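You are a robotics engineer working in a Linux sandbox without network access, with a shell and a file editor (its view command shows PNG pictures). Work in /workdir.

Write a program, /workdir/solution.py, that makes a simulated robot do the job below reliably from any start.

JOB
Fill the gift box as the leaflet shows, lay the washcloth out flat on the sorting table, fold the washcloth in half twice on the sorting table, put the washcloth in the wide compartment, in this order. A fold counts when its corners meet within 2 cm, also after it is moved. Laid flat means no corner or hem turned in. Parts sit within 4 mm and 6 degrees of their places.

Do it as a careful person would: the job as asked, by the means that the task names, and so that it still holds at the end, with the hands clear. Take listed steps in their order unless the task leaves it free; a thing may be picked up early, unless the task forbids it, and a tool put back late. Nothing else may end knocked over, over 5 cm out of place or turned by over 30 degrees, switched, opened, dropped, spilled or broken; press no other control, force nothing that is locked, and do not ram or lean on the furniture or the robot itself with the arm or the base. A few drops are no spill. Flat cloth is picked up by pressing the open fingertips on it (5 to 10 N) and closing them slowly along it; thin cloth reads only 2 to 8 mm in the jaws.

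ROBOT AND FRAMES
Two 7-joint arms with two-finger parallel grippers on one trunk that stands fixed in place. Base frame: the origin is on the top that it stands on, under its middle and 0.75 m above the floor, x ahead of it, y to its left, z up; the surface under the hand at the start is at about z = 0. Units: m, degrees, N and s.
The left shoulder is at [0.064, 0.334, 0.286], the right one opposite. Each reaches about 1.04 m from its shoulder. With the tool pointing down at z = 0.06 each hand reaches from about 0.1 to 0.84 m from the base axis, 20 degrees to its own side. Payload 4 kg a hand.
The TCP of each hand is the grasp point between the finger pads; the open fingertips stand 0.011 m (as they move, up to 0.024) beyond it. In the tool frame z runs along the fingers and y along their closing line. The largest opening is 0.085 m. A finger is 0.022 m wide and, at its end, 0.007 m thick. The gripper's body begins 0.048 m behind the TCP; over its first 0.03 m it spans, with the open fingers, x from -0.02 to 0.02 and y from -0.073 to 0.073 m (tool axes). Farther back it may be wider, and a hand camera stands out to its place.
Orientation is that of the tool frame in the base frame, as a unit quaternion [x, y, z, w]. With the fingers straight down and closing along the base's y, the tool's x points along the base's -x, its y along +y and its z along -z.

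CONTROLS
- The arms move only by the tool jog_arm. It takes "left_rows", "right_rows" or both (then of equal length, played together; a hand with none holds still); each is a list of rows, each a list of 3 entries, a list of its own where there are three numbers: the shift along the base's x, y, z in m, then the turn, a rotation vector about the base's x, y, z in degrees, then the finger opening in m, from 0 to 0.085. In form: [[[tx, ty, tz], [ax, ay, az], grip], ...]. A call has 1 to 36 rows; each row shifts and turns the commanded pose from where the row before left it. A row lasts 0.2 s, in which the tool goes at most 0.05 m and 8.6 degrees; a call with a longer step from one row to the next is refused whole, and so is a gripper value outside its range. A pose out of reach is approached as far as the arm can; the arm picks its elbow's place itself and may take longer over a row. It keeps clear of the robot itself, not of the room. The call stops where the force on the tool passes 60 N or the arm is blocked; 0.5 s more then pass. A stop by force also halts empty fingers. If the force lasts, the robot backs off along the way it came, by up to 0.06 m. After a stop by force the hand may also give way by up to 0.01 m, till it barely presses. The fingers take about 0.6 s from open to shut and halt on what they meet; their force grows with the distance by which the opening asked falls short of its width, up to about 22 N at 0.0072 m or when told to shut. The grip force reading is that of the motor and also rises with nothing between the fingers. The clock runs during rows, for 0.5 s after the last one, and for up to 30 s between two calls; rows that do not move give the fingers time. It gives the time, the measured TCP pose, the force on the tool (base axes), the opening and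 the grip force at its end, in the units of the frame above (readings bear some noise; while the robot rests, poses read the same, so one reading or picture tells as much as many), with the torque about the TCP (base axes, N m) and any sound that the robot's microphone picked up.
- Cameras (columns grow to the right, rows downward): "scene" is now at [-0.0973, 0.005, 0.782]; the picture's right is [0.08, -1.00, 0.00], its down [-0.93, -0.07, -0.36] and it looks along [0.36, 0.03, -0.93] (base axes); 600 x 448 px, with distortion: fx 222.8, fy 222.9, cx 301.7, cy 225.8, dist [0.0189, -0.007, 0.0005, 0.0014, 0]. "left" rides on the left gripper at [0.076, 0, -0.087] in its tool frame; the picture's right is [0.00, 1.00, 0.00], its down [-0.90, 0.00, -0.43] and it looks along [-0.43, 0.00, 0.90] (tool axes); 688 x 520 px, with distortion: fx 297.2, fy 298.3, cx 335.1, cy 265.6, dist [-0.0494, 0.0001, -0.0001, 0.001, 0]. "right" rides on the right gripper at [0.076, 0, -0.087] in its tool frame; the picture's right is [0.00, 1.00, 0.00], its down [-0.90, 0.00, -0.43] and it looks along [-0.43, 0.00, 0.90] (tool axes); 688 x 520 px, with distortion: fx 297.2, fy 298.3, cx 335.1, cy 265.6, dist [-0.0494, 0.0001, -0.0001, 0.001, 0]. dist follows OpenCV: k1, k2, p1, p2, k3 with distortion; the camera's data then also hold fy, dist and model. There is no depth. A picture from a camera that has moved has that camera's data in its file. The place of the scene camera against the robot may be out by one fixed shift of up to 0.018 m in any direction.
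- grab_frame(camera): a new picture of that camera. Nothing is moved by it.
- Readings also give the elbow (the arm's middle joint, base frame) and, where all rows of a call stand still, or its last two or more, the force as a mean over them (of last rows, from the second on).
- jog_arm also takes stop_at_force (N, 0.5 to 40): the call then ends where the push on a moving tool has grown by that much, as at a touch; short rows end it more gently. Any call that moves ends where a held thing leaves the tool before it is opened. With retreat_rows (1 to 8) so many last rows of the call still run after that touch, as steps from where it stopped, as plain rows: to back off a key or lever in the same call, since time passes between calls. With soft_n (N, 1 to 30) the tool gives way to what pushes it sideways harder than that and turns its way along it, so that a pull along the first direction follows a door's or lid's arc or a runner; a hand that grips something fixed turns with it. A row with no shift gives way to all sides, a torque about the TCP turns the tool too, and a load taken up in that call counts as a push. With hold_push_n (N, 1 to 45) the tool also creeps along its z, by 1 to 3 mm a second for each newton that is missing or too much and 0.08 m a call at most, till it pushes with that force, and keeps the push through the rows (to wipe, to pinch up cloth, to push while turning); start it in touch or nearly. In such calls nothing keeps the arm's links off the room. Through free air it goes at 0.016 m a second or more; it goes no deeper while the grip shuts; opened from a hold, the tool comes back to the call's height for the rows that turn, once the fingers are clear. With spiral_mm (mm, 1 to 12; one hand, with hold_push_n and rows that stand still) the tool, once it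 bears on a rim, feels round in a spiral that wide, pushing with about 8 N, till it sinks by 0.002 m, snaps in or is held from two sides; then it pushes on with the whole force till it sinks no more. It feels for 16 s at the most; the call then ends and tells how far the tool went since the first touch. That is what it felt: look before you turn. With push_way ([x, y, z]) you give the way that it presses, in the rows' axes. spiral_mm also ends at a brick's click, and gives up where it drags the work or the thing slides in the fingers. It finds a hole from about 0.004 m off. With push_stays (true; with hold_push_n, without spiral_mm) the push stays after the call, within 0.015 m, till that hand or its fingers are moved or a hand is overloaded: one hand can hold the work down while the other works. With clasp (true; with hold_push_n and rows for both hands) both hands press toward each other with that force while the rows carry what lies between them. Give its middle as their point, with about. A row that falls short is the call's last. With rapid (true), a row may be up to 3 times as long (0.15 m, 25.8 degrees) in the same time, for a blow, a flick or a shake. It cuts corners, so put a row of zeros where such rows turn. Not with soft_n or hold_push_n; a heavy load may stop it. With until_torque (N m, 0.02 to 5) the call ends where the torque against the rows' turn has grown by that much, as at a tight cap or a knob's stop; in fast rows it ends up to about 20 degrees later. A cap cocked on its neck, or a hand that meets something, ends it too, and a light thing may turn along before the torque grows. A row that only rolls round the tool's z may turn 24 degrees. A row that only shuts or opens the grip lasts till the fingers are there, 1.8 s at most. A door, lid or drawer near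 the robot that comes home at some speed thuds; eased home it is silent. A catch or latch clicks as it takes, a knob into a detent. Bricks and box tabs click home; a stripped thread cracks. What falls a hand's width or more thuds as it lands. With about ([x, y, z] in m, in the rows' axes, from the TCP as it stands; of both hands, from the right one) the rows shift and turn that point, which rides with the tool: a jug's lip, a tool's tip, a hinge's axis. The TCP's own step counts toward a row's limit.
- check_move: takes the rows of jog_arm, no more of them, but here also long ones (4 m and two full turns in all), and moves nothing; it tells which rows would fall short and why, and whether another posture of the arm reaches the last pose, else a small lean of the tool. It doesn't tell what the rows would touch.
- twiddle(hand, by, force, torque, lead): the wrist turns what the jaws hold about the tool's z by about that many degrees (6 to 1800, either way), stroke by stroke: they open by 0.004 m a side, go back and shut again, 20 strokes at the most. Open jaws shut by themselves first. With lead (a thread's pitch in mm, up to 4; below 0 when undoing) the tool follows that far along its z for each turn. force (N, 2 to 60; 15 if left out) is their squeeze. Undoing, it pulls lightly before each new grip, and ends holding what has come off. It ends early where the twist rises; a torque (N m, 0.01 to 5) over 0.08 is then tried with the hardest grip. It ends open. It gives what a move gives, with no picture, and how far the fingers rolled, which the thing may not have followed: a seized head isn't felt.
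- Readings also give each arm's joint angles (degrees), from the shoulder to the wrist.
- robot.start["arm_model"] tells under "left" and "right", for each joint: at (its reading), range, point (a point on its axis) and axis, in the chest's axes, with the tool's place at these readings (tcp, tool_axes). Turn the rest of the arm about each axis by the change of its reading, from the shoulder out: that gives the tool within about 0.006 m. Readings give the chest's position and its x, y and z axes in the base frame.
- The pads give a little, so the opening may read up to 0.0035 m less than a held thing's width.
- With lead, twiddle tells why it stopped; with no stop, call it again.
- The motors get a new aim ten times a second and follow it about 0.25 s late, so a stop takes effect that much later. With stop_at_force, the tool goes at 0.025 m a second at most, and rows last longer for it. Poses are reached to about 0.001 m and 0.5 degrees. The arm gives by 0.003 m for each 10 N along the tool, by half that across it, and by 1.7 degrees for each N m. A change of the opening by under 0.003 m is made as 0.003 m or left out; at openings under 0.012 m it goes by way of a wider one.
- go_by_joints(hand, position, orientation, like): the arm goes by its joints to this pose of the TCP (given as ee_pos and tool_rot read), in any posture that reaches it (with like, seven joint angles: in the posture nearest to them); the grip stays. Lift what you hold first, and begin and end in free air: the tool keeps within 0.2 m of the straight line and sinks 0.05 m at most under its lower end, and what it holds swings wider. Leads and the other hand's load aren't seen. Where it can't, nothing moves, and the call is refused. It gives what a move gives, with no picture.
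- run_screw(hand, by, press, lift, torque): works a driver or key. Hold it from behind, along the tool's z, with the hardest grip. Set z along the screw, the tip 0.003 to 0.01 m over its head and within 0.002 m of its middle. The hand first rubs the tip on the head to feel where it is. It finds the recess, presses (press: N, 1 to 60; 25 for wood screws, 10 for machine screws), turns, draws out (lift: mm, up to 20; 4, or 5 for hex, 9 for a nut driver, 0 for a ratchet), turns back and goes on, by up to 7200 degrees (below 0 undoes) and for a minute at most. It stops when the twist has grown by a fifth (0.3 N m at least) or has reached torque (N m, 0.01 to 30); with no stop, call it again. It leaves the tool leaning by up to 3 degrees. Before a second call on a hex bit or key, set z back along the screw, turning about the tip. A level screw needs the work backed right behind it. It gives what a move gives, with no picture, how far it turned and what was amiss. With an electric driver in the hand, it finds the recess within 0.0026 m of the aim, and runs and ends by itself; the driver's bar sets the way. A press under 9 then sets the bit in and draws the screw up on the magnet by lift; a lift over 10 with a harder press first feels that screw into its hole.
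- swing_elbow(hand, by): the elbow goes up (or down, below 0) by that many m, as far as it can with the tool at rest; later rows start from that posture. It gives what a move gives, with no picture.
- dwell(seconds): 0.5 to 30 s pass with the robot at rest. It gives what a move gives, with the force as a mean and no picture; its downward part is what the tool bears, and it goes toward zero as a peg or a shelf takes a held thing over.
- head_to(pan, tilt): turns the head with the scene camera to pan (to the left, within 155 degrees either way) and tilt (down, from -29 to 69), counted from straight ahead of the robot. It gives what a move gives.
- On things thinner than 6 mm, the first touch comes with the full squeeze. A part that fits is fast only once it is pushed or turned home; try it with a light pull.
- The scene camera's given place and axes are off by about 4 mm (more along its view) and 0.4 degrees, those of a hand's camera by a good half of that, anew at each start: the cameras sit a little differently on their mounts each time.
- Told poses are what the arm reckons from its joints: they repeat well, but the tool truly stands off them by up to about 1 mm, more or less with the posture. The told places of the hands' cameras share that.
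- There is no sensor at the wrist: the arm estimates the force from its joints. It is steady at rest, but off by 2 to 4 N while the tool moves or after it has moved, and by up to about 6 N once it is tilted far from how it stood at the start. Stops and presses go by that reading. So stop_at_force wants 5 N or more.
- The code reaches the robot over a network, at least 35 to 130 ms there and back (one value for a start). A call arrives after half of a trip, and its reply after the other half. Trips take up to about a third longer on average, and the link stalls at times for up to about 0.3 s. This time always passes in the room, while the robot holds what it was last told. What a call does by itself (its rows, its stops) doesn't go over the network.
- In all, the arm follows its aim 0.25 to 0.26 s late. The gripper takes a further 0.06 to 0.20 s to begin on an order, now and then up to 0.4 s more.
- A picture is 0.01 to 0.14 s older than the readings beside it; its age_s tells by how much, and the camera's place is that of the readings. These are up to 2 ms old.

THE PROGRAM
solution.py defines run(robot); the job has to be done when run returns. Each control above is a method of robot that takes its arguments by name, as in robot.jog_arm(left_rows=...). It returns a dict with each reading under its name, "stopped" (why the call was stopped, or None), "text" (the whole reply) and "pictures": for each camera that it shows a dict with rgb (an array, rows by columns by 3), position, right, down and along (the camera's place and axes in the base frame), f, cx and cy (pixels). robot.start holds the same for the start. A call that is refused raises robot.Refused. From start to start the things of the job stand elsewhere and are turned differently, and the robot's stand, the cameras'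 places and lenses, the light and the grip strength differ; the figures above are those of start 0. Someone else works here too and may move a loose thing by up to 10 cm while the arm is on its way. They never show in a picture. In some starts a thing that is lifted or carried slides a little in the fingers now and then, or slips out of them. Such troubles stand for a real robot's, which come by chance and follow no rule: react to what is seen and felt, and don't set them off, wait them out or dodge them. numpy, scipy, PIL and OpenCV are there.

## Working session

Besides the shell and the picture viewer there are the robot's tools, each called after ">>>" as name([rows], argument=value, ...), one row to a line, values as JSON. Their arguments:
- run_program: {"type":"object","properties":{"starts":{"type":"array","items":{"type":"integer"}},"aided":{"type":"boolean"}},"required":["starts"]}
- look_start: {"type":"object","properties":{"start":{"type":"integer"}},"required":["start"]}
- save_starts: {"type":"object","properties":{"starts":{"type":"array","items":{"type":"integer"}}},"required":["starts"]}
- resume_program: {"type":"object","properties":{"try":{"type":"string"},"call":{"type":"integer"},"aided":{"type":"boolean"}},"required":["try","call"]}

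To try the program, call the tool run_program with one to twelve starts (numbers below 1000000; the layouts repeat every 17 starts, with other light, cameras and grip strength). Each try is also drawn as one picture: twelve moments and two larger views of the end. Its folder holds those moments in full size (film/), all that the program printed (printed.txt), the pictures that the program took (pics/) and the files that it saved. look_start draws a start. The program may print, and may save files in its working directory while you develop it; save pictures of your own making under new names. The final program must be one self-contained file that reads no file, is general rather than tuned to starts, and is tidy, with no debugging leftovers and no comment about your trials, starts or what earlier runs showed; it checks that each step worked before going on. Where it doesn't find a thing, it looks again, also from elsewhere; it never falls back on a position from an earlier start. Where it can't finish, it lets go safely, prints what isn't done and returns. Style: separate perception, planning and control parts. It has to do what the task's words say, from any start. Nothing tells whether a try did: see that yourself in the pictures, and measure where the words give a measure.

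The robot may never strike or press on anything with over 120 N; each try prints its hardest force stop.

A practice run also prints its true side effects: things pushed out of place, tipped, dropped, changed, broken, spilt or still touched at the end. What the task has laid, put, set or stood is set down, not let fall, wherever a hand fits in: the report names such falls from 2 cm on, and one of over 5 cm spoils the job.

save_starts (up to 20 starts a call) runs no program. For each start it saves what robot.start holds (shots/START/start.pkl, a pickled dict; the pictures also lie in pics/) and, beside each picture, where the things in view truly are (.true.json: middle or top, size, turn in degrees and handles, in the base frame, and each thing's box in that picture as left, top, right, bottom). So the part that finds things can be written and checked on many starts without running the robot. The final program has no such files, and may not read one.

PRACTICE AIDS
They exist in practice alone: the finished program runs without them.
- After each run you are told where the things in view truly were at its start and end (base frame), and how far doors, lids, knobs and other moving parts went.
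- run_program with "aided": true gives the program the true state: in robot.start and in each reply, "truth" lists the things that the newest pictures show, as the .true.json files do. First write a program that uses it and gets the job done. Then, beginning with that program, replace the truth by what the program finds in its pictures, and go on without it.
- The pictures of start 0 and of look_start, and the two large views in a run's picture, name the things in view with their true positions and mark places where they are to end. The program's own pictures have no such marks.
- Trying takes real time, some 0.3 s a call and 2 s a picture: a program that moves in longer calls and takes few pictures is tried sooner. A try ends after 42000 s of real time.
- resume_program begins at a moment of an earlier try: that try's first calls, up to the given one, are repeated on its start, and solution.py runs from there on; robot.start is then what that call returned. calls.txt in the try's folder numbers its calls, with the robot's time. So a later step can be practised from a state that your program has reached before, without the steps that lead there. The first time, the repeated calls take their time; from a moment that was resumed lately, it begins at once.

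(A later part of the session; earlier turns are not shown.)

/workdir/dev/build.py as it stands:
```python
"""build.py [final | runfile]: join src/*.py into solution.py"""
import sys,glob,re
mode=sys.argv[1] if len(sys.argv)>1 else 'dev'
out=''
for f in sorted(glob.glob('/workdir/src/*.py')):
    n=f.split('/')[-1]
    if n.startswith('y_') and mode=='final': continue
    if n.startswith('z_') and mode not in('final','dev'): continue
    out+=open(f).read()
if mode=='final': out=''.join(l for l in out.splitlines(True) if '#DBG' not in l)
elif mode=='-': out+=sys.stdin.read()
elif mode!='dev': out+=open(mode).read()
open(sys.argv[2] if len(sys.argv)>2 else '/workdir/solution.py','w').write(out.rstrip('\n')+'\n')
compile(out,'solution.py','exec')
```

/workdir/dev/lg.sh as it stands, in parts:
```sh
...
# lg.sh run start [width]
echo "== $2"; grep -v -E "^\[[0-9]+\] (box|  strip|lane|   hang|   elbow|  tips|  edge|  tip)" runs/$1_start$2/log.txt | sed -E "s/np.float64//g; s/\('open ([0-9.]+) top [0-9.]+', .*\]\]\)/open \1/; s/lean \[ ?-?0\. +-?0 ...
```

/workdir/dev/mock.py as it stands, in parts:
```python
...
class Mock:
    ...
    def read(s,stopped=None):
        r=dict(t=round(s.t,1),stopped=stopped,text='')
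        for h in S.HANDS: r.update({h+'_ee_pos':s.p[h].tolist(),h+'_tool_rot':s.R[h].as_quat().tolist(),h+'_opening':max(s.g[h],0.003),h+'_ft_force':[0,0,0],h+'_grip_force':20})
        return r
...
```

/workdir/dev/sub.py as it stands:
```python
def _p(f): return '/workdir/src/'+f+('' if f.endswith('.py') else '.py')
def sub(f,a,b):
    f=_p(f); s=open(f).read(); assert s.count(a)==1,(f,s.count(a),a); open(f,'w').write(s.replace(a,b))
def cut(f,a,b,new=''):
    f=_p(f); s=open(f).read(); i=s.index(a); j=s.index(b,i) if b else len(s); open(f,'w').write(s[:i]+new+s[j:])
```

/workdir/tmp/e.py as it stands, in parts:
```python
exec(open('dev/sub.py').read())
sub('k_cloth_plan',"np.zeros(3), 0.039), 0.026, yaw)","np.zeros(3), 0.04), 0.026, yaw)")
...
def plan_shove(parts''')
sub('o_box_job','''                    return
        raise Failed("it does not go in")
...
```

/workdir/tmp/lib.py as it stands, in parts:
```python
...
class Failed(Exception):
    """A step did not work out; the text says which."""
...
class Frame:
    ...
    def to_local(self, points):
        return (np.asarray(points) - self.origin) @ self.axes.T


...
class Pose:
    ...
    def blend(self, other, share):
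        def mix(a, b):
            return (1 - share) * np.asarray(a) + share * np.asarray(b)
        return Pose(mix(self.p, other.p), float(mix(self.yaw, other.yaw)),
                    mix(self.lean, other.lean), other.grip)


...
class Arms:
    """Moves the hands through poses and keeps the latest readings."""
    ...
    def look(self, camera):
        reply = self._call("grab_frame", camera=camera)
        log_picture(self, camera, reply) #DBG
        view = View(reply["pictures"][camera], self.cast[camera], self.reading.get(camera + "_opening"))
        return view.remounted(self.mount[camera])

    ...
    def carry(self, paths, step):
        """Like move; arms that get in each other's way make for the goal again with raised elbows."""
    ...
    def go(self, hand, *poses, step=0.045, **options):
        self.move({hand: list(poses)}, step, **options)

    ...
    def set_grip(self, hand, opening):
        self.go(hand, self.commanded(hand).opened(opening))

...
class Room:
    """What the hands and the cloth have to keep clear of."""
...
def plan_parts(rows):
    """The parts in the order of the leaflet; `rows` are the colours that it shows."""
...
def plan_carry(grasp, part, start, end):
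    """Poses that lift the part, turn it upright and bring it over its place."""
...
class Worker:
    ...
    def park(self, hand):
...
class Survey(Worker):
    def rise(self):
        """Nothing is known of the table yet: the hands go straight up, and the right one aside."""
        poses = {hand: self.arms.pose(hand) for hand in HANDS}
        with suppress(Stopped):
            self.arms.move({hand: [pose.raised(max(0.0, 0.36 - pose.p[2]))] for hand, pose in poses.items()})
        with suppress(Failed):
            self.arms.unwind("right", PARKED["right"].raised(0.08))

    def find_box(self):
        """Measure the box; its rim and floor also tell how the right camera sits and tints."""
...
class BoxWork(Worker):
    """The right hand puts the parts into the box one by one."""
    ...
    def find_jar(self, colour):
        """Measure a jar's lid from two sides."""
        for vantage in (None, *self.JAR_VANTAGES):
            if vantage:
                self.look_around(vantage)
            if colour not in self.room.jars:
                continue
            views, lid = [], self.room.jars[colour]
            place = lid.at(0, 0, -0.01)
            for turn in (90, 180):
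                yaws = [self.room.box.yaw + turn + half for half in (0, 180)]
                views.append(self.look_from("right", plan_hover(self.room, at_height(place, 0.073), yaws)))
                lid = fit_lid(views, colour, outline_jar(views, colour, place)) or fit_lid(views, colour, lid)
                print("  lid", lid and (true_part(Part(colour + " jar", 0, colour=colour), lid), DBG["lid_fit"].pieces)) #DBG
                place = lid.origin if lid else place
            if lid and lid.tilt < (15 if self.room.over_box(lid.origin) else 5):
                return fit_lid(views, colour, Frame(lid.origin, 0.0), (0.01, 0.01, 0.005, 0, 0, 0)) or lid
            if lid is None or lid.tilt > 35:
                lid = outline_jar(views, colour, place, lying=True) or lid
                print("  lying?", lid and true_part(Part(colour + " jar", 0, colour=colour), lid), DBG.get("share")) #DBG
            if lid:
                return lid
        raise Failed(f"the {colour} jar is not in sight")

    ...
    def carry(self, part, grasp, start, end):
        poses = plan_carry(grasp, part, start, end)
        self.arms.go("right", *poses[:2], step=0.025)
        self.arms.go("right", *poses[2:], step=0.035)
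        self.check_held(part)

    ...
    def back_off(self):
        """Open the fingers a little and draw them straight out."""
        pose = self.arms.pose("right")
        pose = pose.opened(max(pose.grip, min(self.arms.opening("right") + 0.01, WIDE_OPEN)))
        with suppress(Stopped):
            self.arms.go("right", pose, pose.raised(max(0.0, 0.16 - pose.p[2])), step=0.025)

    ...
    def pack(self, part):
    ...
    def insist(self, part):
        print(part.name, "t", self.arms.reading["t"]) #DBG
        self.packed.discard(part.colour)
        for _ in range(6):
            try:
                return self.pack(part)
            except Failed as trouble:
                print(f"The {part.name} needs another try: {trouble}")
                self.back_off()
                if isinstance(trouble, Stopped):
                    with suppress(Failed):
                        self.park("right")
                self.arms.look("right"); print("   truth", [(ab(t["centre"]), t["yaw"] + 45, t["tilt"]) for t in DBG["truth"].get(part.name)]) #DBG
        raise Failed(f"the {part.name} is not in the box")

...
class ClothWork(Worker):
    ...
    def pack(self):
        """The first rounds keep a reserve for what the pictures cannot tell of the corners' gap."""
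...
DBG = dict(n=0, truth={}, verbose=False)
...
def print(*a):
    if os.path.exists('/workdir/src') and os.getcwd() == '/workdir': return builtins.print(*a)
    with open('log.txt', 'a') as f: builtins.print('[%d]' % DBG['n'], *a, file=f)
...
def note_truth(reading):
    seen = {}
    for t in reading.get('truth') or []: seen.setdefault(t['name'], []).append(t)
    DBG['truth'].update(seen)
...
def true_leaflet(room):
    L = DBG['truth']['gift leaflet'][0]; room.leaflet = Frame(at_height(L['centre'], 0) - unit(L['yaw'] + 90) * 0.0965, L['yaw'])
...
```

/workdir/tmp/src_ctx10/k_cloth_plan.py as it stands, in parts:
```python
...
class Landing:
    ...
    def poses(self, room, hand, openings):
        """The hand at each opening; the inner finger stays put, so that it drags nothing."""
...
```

>>> resume_program(try="166_start282", call=97, aided=true)

```text
start 282: the program ran to its end; ended at 244 s after 48 calls; force stops 0; side effects: none; picture: runs/169_start282/film.png
truly, at the start (base frame, m): long strip middle [0.566, -0.481, 0.028], turned -45.0 degrees; short strip middle [0.495, -0.552, 0.028], turned -45.0 degrees; short strip middle [0.53, -0.516, 0.028], turned -45.0 degrees; pink jar middle [0.453, -0.598, 0.04], turned -7.0 degrees; yellow jar middle [0.43, -0.751, 0.037], turned -131.0 degrees; green jar middle [0.401, -0.532, 0.04], turned 62.0 degrees; purple jar middle [0.346, -0.598, 0.04], turned -107.0 degrees; orange jar middle [0.525, -0.646, 0.04], turned -172.0 degrees; blue jar middle [0.4, -0.651, 0.04], turned -82.0 degrees; washcloth middle [0.131, -0.104, 0.022], its own corners [[0.163, -0.136, 0.003], [0.133, -0.027, 0.007], [0.06, -0.112, 0.032], [0.133, -0.212, 0.003]], 28% lying open; sorting table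 top [0.362, -0.189, 0.0], turned -45.0 degrees; wide compartment top [0.365, -0.381, 0.01], turned -45.0 degrees; gift leaflet middle [0.436, -0.08, 0.133], turned -58.0 degrees; gift box middle [0.327, -0.419, 0.031], turned -45.0 degrees; gift board middle [0.407, -0.499, 0.01], turned -45.0 degrees
truly, at the end (base frame, m): long strip middle [0.265, -0.481, 0.03], turned -45.0 degrees; short strip middle [0.245, -0.46, 0.03], turned -135.0 degrees; short strip middle [0.285, -0.501, 0.03], turned -135.0 degrees; pink jar middle [0.244, -0.422, 0.044], turned 4.0 degrees; yellow jar middle [0.43, -0.751, 0.037], turned -131.0 degrees; green jar middle [0.401, -0.532, 0.04], turned 62.0 degrees; purple jar middle [0.346, -0.598, 0.04], turned -108.0 degrees; orange jar middle [0.525, -0.646, 0.04], turned -172.0 degrees; blue jar middle [0.399, -0.651, 0.04], turned -83.0 degrees; washcloth middle [0.131, -0.104, 0.022], its own corners [[0.163, -0.136, 0.003], [0.133, -0.027, 0.007], [0.06, -0.112, 0.032], [0.133, -0.212, 0.003]], 28% lying open; sorting table top [0.362, -0.189, 0.0], turned -45.0 degrees; wide compartment top [0.365, -0.381, 0.01], turned -45.0 degrees; gift box middle [0.327, -0.419, 0.031], turned -45.0 degrees; gift board middle [0.407, -0.499, 0.01], turned -45.0 degrees; gift leaflet middle [0.436, -0.08, 0.133], turned -58.0 degrees
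truly, parts that move: right drawer of the table slides from 0 (shut) to 310 (open) mm: 0 at the start, 0 to 0 on the way, 0 at the end
lse self.get_strip_ready(part)
           ~~~~~~~~~~~~~~~~~~^^^^^^
  File "solution.py", line 2281, in get_jar_ready
    self.room.jars[part.colour] = self.stand_up(lid) if lid.tilt >= 60 else self.level(part, lid)
                                                                            ~~~~~~~~~~^^^^^^^^^^^
  File "solution.py", line 2272, in level
    self.hand_back(part, self.take(part, grasp, start), end)
                         ~~~~~~~~~^^^^^^^^^^^^^^^^^^^^
  File "solution.py", line 2296, in take
    self.check_held(part)
    ~~~~~~~~~~~~~~~^^^^^^
  File "solution.py", line 2304, in check_held
    raise Failed("it is not in the fingers")
<run_path>.Failed: it is not in the fingers

packed 243.8
[3]   lid ('[0.4, -1.9, 4.2] y0.0 t90/39.9@60', 24)
[4]   lid ('[-0.0, -3.9, 8.7] y0.0 t90/34.6@59', 38)
[4]   grasp pink jar Grasp(along=0.0, depth=0.016, lean=0, width=0.037, wide=0.0544) yaws 210 315 room 0.0120 0.0517
[5]   gripped 0.0409 [-0.8  0.4  4.7]
[6] failed [([0.505, -0.552, 0.029], -66.0, 90)] 0.0851 0.0507
[8]   lid ('[0.5, -2.6, 4.9] y0.0 t90/39.9@60', 22)
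[9]   lid None
[9]   lying? [0.8, 0.1, -0.7] y0.0 t90/90.0@68 1.0
[9]   righting Grasp(along=0.007, depth=0.04, lean=45, width=0.045, wide=0.06) [([0.743, -0.042, 0.02], 23, [-16.699, -41.773, 0.0]), ([0.526, -0.003, 0.034], 60, [-11.647, 43.467, 0.0])] 0.0
[9]   gripped 0.0441 [0.00139441 0.00063197 0.00421398]
[9]   down [6.68619361e-05 9.73308478e-04 1.40585054e-03]
[10]   lid ('[-0.3, -0.6, 0.8] y0.0 t0/2.8@224', 30)
[11]   lid ('[-0.0, 0.3, 0.9] y0.0 t0/1.0@220', 58)
[11]   grasp pink jar Grasp(along=0.0, depth=0.01446909588943928, lean=-8, width=0.037, wide=0.0544) yaws 270 270 room 0.0120 0.0081
[12]   gripped 0.038 [ 0.1 -1.5  1.3]
[13]   box (array([0.9, 0.7, 0. ]), '0.06', 93)
[13]   above [-0.2, -0.1, 0.9] y0.0 t0/0.3@-121 op 0.0380
[13]    trim [ 0.1 -0.7 -0.1] -0.02 -> [ 0.2 -0.8 -0.2] -0.02
[13]   seat -0.0000 0 [ 0.2 -0.5 -0.4] False
[13]   pressed [-0.5  0.4  7.9]
[13]    end off [-0.1 -0.4 -0.3] 0.18
[14]   box (array([-0.3,  0.3,  0. ]), '0.06', 94)
[14]   placed [0.5, -0.5, 0.5] y0.0 t0/0.0@45 True [-0.2 -0.1  0. ]
```

>>> resume_program(try="148_start225", call=35, aided=true)

```text
start 225: the program ran to its end; ended at 276 s after 97 calls; force stops 0; side effects: none; picture: runs/170_start225/film.png
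truly, at the start (base frame, m): long strip middle [0.495, -0.481, 0.028], turned -45.0 degrees; short strip middle [0.424, -0.552, 0.028], turned -45.0 degrees; short strip middle [0.46, -0.516, 0.028], turned -45.0 degrees; pink jar middle [0.383, -0.598, 0.04], turned -7.0 degrees; yellow jar middle [0.382, -0.704, 0.04], turned -57.0 degrees; green jar middle [0.33, -0.544, 0.04], turned -32.0 degrees; purple jar middle [0.255, -0.61, 0.04], turned -39.0 degrees; orange jar middle [0.436, -0.651, 0.04], turned 18.0 degrees; blue jar middle [0.329, -0.651, 0.04], turned -82.0 degrees; washcloth middle [0.009, -0.158, 0.021], its own corners [[0.045, -0.189, 0.003], [-0.006, -0.085, 0.007], [-0.056, -0.184, 0.033], [0.035, -0.26, 0.003]], 28% lying open; sorting table top [0.292, -0.189, 0.0], turned -45.0 degrees; wide compartment top [0.295, -0.381, 0.01], turned -45.0 degrees; gift leaflet middle [0.394, -0.053, 0.133], turned -59.0 degrees; teal t-shirt middle [0.536, -0.788, 0.037], its own corners (two of the hem, then the upper outer ends) [[0.591, -0.845, 0.002], [0.532, -0.801, 0.001], [0.567, -0.688, 0.001], [0.515, -0.885, 0.001]], the middle of its top edge [0.486, -0.72, 0.005], 19% lying open; gift board middle [0.336, -0.499, 0.01], turned -45.0 degrees; gift box middle [0.257, -0.419, 0.031], turned -45.0 degrees
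truly, at the end (base frame, m): long strip middle [0.195, -0.481, 0.03], turned -45.0 degrees; short strip middle [0.424, -0.552, 0.028], turned -45.0 degrees; short strip middle [0.46, -0.516, 0.028], turned -45.0 degrees; pink jar middle [0.383, -0.598, 0.04], turned -7.0 degrees; yellow jar middle [0.382, -0.704, 0.04], turned -57.0 degrees; green jar middle [0.33, -0.544, 0.04], turned -32.0 degrees; purple jar middle [0.255, -0.61, 0.04], turned -39.0 degrees; orange jar middle [0.436, -0.651, 0.04], turned 18.0 degrees; blue jar middle [0.329, -0.651, 0.04], turned -82.0 degrees; washcloth middle [0.009, -0.158, 0.021], its own corners [[0.045, -0.189, 0.003], [-0.006, -0.085, 0.007], [-0.056, -0.184, 0.033], [0.035, -0.26, 0.003]], 28% lying open; sorting table top [0.292, -0.189, 0.0], turned -45.0 degrees; wide compartment top [0.295, -0.381, 0.01], turned -45.0 degrees; gift board middle [0.336, -0.499, 0.01], turned -45.0 degrees; teal t-shirt middle [0.536, -0.788, 0.037], its own corners (two of the hem, then the upper outer ends) [[0.591, -0.845, 0.002], [0.532, -0.801, 0.001], [0.567, -0.688, 0.001], [0.515, -0.885, 0.001]], the middle of its top edge [0.486, -0.72, 0.005], 19% lying open; gift box middle [0.257, -0.419, 0.031], turned -45.0 degrees; gift leaflet middle [0.394, -0.053, 0.133], turned -59.0 degrees
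04  6.72729277e-05 -4.06853467e-03 -3.79152139e-03
  2.77599189e-03  1.44078932e-04]
[8]   fallen False Frame(origin=array([ 0.19062227, -0.47882414,  0.01566731]), yaw=np.float64(-41.57670694240946), lean=array([-47.00304479, -46.2496109 ,   0.        ])) 34 (np.float32(0.5390328), np.float32(0.28729886)) [([0.195, -0.481, 0.03], -45.0, 0)]
[11]   fallen False Frame(origin=array([ 0.46099558, -0.51458203,  0.02110445]), yaw=np.float64(-44.662497794884985), lean=array([-36.03546994, -35.40879517,   0.        ])) 28 (np.float32(0.56944805), np.float32(0.4658742)) [([0.195, -0.481, 0.03], -45.0, 0)]
[14]   fallen False Frame(origin=array([ 0.45066272, -0.56401463,  0.00220167]), yaw=np.float64(-44.967929234942275), lean=array([-0.77831185,  0.26746795,  0.        ])) 32 (np.float32(0.23661727), np.float32(0.9536676)) [([0.195, -0.481, 0.03], -45.0, 0)]
[15]   rough [-231.7, -162.0, 2.0] y0.4 t0/0.0@45 15
[16]   fine None 13
[17]   fine None 14
[18]   rough [-187.6, -111.8, 2.0] y0.3 t0/0.0@45 16
[19]   fine None 13
[20]   fine None 15
[21]   rough [-158.3, -264.9, 2.0] y14.3 t0/0.0@45 14
[22]   fine None 9
[23]   fine None 3
[24]   rough [-244.9, -111.9, 2.0] y0.1 t0/0.0@45 17
[25]   fine None 17
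[26]   fine None 13
[27] failed [([0.195, -0.481, 0.03], -45.0, 0)] 0.0853 0.0853
[30]   fallen False Frame(origin=array([ 0.15523519, -0.45542567, -0.0334219 ]), yaw=np.float64(-42.9823086116797), lean=array([4.75982889, 1.5914488 , 0.        ])) 26 (np.float32(0.21641797), np.float32(0.19973618)) [([0.195, -0.481, 0.03], -45.0, 0)]
[33]   fallen False Frame(origin=array([ 0.47337914, -0.52469471,  0.02031224]), yaw=np.float64(-45.42543440684478), lean=array([40.1622561 , 42.25011267,  0.        ])) 34 (np.float32(0.33555156), np.float32(0.33042905)) [([0.195, -0.481, 0.03], -45.0, 0)]
[36]   fallen False Frame(origin=array([ 0.42696359, -0.55095675,  0.01821132]), yaw=np.float64(-44.258864979891655), lean=array([47.98490649, 47.49394952,  0.        ])) 37 (np.float32(0.40098286), np.float32(0.1661902)) [([0.195, -0.481, 0.03], -45.0, 0)]
[37]   rough [-228.8, -162.1, 2.0] y0.1 t0/0.0@45 15
[38]   fine None 14
[39]   fine None 14
[40]   rough [-178.0, -112.1, 2.0] y0.6 t0/0.0@45 21
[41]   fine None 14
[42]   fine None 14
[43]   rough [-158.1, -265.4, 2.0] y14.7 t0/0.0@45 14
[44]   fine None 7
[45]   fine None 4
[46]   rough [-244.2, -161.6, 2.0] y0.2 t0/0.0@45 17
[47]   fine None 14
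[48]   fine None 13
[49] failed [([0.195, -0.481, 0.03], -45.0, 0)] 0.0853 0.0853
```

```bash
cd /workdir && for d in runs/1[4-6][0-9]_start*; do if [ -f $d/printed.txt ] && grep -q "^Done\|^Not done" $d/printed.txt; then echo "$(basename $d) $(tail -1 $d/calls.txt | cut -d' ' -f2) | $(cut -c1-110 $d/printed.txt | sed 's/needs another try//; s/stopped in row [0-9]* (.* hand): //; s/; the commanded.*//; s/Done: the box.*/DONE/' | uniq -c | sed 's/^ *//' | tr '\n' '|' | cut -c1-330)"; fi; done | grep -v "| 1 DONE" ; sed -n '/^def outline_jar/,/^def /p' src/f_parts.py
```

```text
147_start211 645.8 | 1 The long strip : the held thing left the tool|1 DONE|
147_start212 1427.6 | 1 The yellow jar : the held thing left the tool|1 Flattening starts over: no corner came free|1 Flattening starts over: no side corner landed in the open|1 Flattening starts over: the held thing left the tool|1 Folding starts over: the corners do not meet|1 Flattening starts over: the held thing left the tool|1 Flattening starts
147_start213 1243.3 | 1 Flattening starts over: the hands do not hold the ends of one hem|1 Flattening starts over: the cloth slipped out of the fingers|1 Flattening starts over: the cloth is no longer where it was seen|1 Flattening starts over: the held thing left the tool|1 Folding starts over: the corners do not meet|3 Flattening starts over: the 
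147_start214 2053.0 | 2 Flattening starts over: the held thing left the tool|2 Flattening starts over: no side corner landed in the open|1 Flattening starts over: the left arm fell short|1 Folding starts over: the held thing left the tool|2 Folding starts over: the corners do not meet|1 Flattening starts over: the cloth is no longer where it was seen
147_start216 855.9 | 1 Flattening starts over: the cloth slipped out of the fingers|1 Flattening starts over: no side corner landed in the open|1 Flattening starts over: the held thing left the tool|1 DONE|
147_start217 955.9 | 1 The orange jar : the held thing left the tool|1 Flattening starts over: the held thing left the tool|2 Flattening starts over: no side corner landed in the open|1 DONE|
147_start218 2710.2 | 3 Flattening starts over: no side corner landed in the open|1 Folding starts over: the corners do not meet|1 Flattening starts over: no side corner landed in the open|1 Flattening starts over: the cloth slipped out of the fingers|1 Flattening starts over: no corner of the cloth is in sight|1 Flattening starts over: the cloth sli
147_start219 813.2 | 1 Flattening starts over: no side corner landed in the open|1 DONE|
147_start221 905.9 | 1 The short strip : it does not go in|1 The green jar : it is not in the fingers|1 DONE|
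147_start222 846.0 | 1 The short strip : it does not go in|1 DONE|
148_start223 892.1 | 1 Folding starts over: the held thing left the tool|1 Flattening starts over: the cloth is no longer where it was seen|1 DONE|
148_start225 322.0 | 1 The long strip : it is not in the fingers|5 The long strip : the long strip is not in sight|1 Not done: fill the gift box; lay the washcloth flat, fold it twice and put it in the box (the long strip is no|
148_start227 789.4 | 1 The blue jar : the held thing left the tool|1 Flattening starts over: no side corner landed in the open|1 DONE|
148_start230 1301.5 | 1 Flattening starts over: no corner came free|1 Folding starts over: the corners do not meet|1 Flattening starts over: no side corner landed in the open|1 Flattening starts over: no corner of the cloth is in sight|1 DONE|
148_start232 956.8 | 1 Folding starts over: the corners do not meet|1 DONE|
148_start233 1814.5 | 1 The short strip : it does not go in|1 The yellow jar : it does not stand in its place|1 Flattening starts over: the held thing left the tool|1 Flattening starts over: no corner of the cloth is in sight|1 Flattening starts over: the held thing left the tool|1 Flattening starts over: the hands do not hold the ends of one hem|1 F
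148_start234 680.9 | 1 Flattening starts over: the held thing left the tool|1 DONE|
152_start235 659.7 | 1 The purple jar : it is not in the fingers|1 Flattening starts over: the cloth slipped out of the fingers|1 DONE|
152_start236 832.4 | 1 Folding starts over: the corners do not meet|1 DONE|
152_start237 633.4 | 1 Flattening starts over: no side corner landed in the open|1 DONE|
152_start241 502.5 | 1 The pink jar : the held thing left the tool|1 The yellow jar : the held thing left the tool|1 The blue jar : the held thing left the tool|5 The blue jar : the blue jar is not in sight|1 Not done: fill the gift box; lay the washcloth flat, fold it twice and put it in the box (the blue jar is not |
152_start242 770.3 | 3 The long strip : it does not go in|1 The long strip : the long strip is not in sight|1 The short strip : it catches on the rim|2 The short strip : it does not go in|6 The short strip : the short strip is not in sight|1 Not done: fill the gift box; lay the washcloth flat, fold it twice and put it in the box (the short strip is 
152_start244 1260.7 | 2 Folding starts over: the corners do not meet|1 Flattening starts over: the cloth is no longer where it was seen|1 DONE|
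152_start245 1195.9 | 1 The green jar : the held thing left the tool|4 The blue jar : the held thing left the tool|1 Folding starts over: the corners do not meet|2 Flattening starts over: the right arm fell short|1 DONE|
152_start246 1047.7 | 2 Flattening starts over: no side corner landed in the open|1 Flattening starts over: the cloth is no longer where it was seen|1 DONE|
159_start247 1280.0 | 1 The yellow jar : the held thing left the tool|1 The purple jar : the held thing left the tool|1 Flattening starts over: no side corner landed in the open|1 Folding starts over: the corners do not meet|1 DONE|
159_start248 1186.6 | 2 Folding starts over: the corners do not meet|1 DONE|
159_start249 1139.6 | 1 Flattening starts over: no side corner landed in the open|2 Flattening starts over: the held thing left the tool|1 DONE|
159_start250 971.2 | 1 Flattening starts over: the held thing left the tool|1 Folding starts over: the corners do not meet|1 DONE|
159_start251 1233.0 | 1 The short strip : it does not go in|1 The short strip : the held thing left the tool|1 The orange jar : the held thing left the tool|1 The blue jar : the held thing left the tool|1 Flattening starts over: the cloth slipped out of the fingers|3 Flattening starts over: no corner of the cloth is in sight|1 DONE|
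159_start252 3599.5 | 2 Flattening starts over: the cloth slipped out of the fingers|1 Folding starts over: the corners do not meet|1 Flattening starts over: no side corner landed in the open|1 Flattening starts over: the held thing left the tool|1 Flattening starts over: the left arm fell short|1 Flattening starts over: no side corner landed in the 
159_start253 1491.4 | 1 Folding starts over: the held thing left the tool|1 Folding starts over: the cloth slipped out of the fingers|2 Flattening starts over: the held thing left the tool|1 Flattening starts over: the hands do not hold the ends of one hem|1 Flattening starts over: the cloth slipped out of the fingers|1 DONE|
159_start254 629.9 | 1 The short strip : the held thing left the tool|1 DONE|
159_start256 918.4 | 1 The blue jar : it is not in the fingers|1 Flattening starts over: no side corner landed in the open|1 DONE|
159_start257 215.6 | 1 The long strip : it does not go in|1 The long strip : the long strip is not in sight|1 The long strip : something is in the fingers' way|1 The long strip : it is not in the fingers|1 The long strip : the box is not in sight|1 The long strip : the right arm fell short|1 Not done: fill the gift box; lay the washcloth flat, fold 
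159_start258 1348.0 | 1 Flattening starts over: no side corner landed in the open|1 Flattening starts over: the held thing left the tool|2 Flattening starts over: no side corner landed in the open|1 Flattening starts over: the fingers did not catch the cloth|1 Flattening starts over: no corner of the cloth is in sight|1 DONE|
165_start259 1650.0 | 1 The short strip : it does not go in|2 Flattening starts over: the held thing left the tool|1 Flattening starts over: no side corner landed in the open|2 Flattening starts over: the cloth slipped out of the fingers|1 Flattening starts over: no side corner landed in the open|1 Flattening starts over: the right arm fell short|1 D
165_start260 636.9 | 1 The short strip : it does not go in|1 DONE|
165_start261 1386.6 | 1 The short strip : it catches on the rim|1 Flattening starts over: the held thing left the tool|1 Flattening starts over: the cloth is no longer where it was seen|1 Folding starts over: the corners do not meet|1 Flattening starts over: the hands do not hold the ends of one hem|1 DONE|
165_start263 955.4 | 1 Flattening starts over: no side corner landed in the open|1 Folding starts over: the corners do not meet|1 DONE|
165_start264 1653.5 | 1 Flattening starts over: the held thing left the tool|1 Folding starts over: the corners do not meet|2 Flattening starts over: no side corner landed in the open|1 Flattening starts over: the hands do not hold the ends of one hem|1 Flattening starts over: the held thing left the tool|1 Folding starts over: the corners do not mee
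165_start265 1234.2 | 1 Folding starts over: the corners do not meet|1 Flattening starts over: no side corner landed in the open|1 Folding starts over: the corners do not meet|2 Flattening starts over: the held thing left the tool|1 DONE|
165_start266 636.3 | 1 The green jar : the held thing left the tool|1 DONE|
165_start267 1106.6 | 1 Flattening starts over: the held thing left the tool|1 Flattening starts over: no side corner landed in the open|1 Flattening starts over: the left arm fell short|1 Flattening starts over: no side corner landed in the open|1 DONE|
165_start268 685.8 | 1 Folding starts over: the held thing left the tool|1 DONE|
165_start269 1558.7 | 1 Folding starts over: the held thing left the tool|1 Folding starts over: the corners do not meet|1 Flattening starts over: the cloth is no longer where it was seen|1 Flattening starts over: the cloth slipped out of the fingers|1 Flattening starts over: no side corner landed in the open|1 Flattening starts over: the left arm fe
165_start270 1026.4 | 1 The blue jar : it is not in the fingers|1 Flattening starts over: no side corner landed in the open|1 Folding starts over: the corners do not meet|1 DONE|
166_start272 311.2 | 1 The long strip : the held thing left the tool|5 The long strip : the long strip is not in sight|1 Not done: fill the gift box; lay the washcloth flat, fold it twice and put it in the box (the long strip is no|
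166_start273 339.2 | 1 The long strip : the held thing left the tool|5 The long strip : the long strip is not in sight|1 Not done: fill the gift box; lay the washcloth flat, fold it twice and put it in the box (the long strip is no|
166_start274 1288.2 | 1 The green jar : it is not in the fingers|1 Flattening starts over: the fingers did not catch the cloth|1 Folding starts over: an inner corner has curled back|1 Flattening starts over: no side corner landed in the open|1 Folding starts over: the held thing left the tool|1 DONE|
166_start275 953.9 | 1 Folding starts over: the corners do not meet|1 DONE|
166_start276 1666.7 | 1 The short strip : it catches on the rim|1 The green jar : it is not in the fingers|1 Flattening starts over: the cloth slipped out of the fingers|1 Flattening starts over: no corner came free|1 Flattening starts over: the cloth slipped out of the fingers|1 Flattening starts over: the hands do not hold the ends of one hem|1 Fla
166_start277 1210.2 | 1 Flattening starts over: no side corner landed in the open|1 Folding starts over: an inner corner has curled back|1 Flattening starts over: the fingers did not catch the cloth|1 Flattening starts over: the held thing left the tool|1 DONE|
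166_start282 217.9 | 1 The pink jar : the held thing left the tool|5 The pink jar : it has fallen over where the hand does not get at it|1 Not done: fill the gift box; lay the washcloth flat, fold it twice and put it in the box (the pink jar is not |
def outline_jar(views, colour, place, lying=False):
    """The frame on the lid of the jar near `place`, by its coloured silhouette; or None.

    The lid and the shoulder have to fill the silhouette; label and shadow may hide the rest.
    A `lying` one is tried pointing all ways.
    """
    ways, reaches = ROUND[1:, :2].T, []
    for view in views:
        thinnest = 3 if lying else 1 + 2 * round(0.9 / math.dist(view.position, place))
        near = [pixels for pixels in patches(colour_mask(view.hsv, colour), 30, thinnest)
                if span(view.on_level(pixels.mean(0), 0.05)[0], place) < 0.06]
        if not near:
            return None
        reaches.append((np.concatenate(near) @ ways).max(0) + 0.8)

    def frame(state):
        return Frame(state[:3], 0.0, at_height(state[3:], 0) * 1000).moved((0, 0, JAR_HEIGHT / 2))

    def misses(state):
        models = [view.project(frame(state).to_base(JAR_HULL)) @ ways for view in views]
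        return np.concatenate([np.clip(reach, model[:-len(ways.T)].max(0), model.max(0)) - reach
                               for model, reach in zip(models, reaches)])

    def fit(centre, lean):
        state = guess = np.r_[centre, lean[:2] / 1000]
        for slack in (4, 1):
            state = least_squares(lambda s: np.r_[misses(s), (s - guess)[2:] / [0.004, 0.015, 0.015]],
                                  state, loss="cauchy", f_scale=slack, x_scale=0.01).x
        return (abs(misses(state)) < 1.5).mean(), frame(state)

    if lying:
        centre = views[0].on_level(2 * ways @ reaches[0] / len(ways.T), BOARD_TOP + JAR_RADIUS)[0]
        share, lid = max((fit(centre, 90 * unit(way)) for way in range(0, 360, 60)),
                         key=lambda pair: pair[0])
        DBG["share"] = share #DBG
        return lid if share > 0.87 and abs(lid.tilt - 90) < 25 else None
    share, lid = fit(at_height(place, 0.038), np.zeros(3))
    DBG["share"] = share #DBG
    return lid if share > 0.55 else None


def fit_lid(views, colour, lid, play=(0.01, 0.01, 0.005, 0, 15, 15), least=18):
```

```bash
cd /workdir && python3 - <<'EOF'
exec(open('dev/sub.py').read())
sub('o_box_job','if lid is None or lid.tilt > 35:','if lid is None or lid.tilt > 25:')
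EOF
cat > tmp/r61.py <<'EOF'
def run(robot):
    arms, room = Arms(robot), Room()
    rng = np.random.default_rng(int(robot.start["pictures"]["scene"]["rgb"].astype(np.int64).sum()))
    note_truth(robot.start); true_leaflet(room)
    s, w = Survey(arms, room), BoxWork(arms, room)
    s.rise(); s.park("left"); s.find_box()
    cols = list(rng.permutation(["pink", "blue", "green", "orange", "yellow", "purple"]))
    parts = plan_parts([[str(c) for c in cols[:3]], [str(c) for c in cols[3:]]])
    which = int(rng.choice([0, 1, 1, 2])); carry = w.carry; pending = []
    def show(tag, part):
        arms.look("right"); builtins.print(tag, part.name, "t", arms.reading["t"], [(np.round(room.box.to_local(x["centre"]), 3).tolist(), x["yaw"] + 45, x["tilt"]) for x in DBG["truth"].get(part.name, [])])
    def dropping(part, grasp, start, end):
        if not pending: return carry(part, grasp, start, end)
        x = pending.pop(); poses = plan_carry(grasp, part, start, end); k = int(x)
        arms.go("right", *poses[:k + 1], poses[k].blend(poses[k + 1], x - k), step=0.03)
        arms.set_grip("right", part.width + 0.004); arms.set_grip("right", 0.0)
        raise Failed("let go at %.2f" % x)
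    w.carry = dropping
    for n, part in enumerate(parts[:which + 1]):
        if n == which: pending.append(rng.uniform(0.3, 3.9))
        for _ in range(4):
            try:
                w.pack(part); show("packed", part); break
            except Failed as e:
                builtins.print(e); w.back_off(); show("  failed", part)
        else:
            return
EOF
cat tmp/r61.py | python3 dev/build.py -
```

```text
(no output)
```

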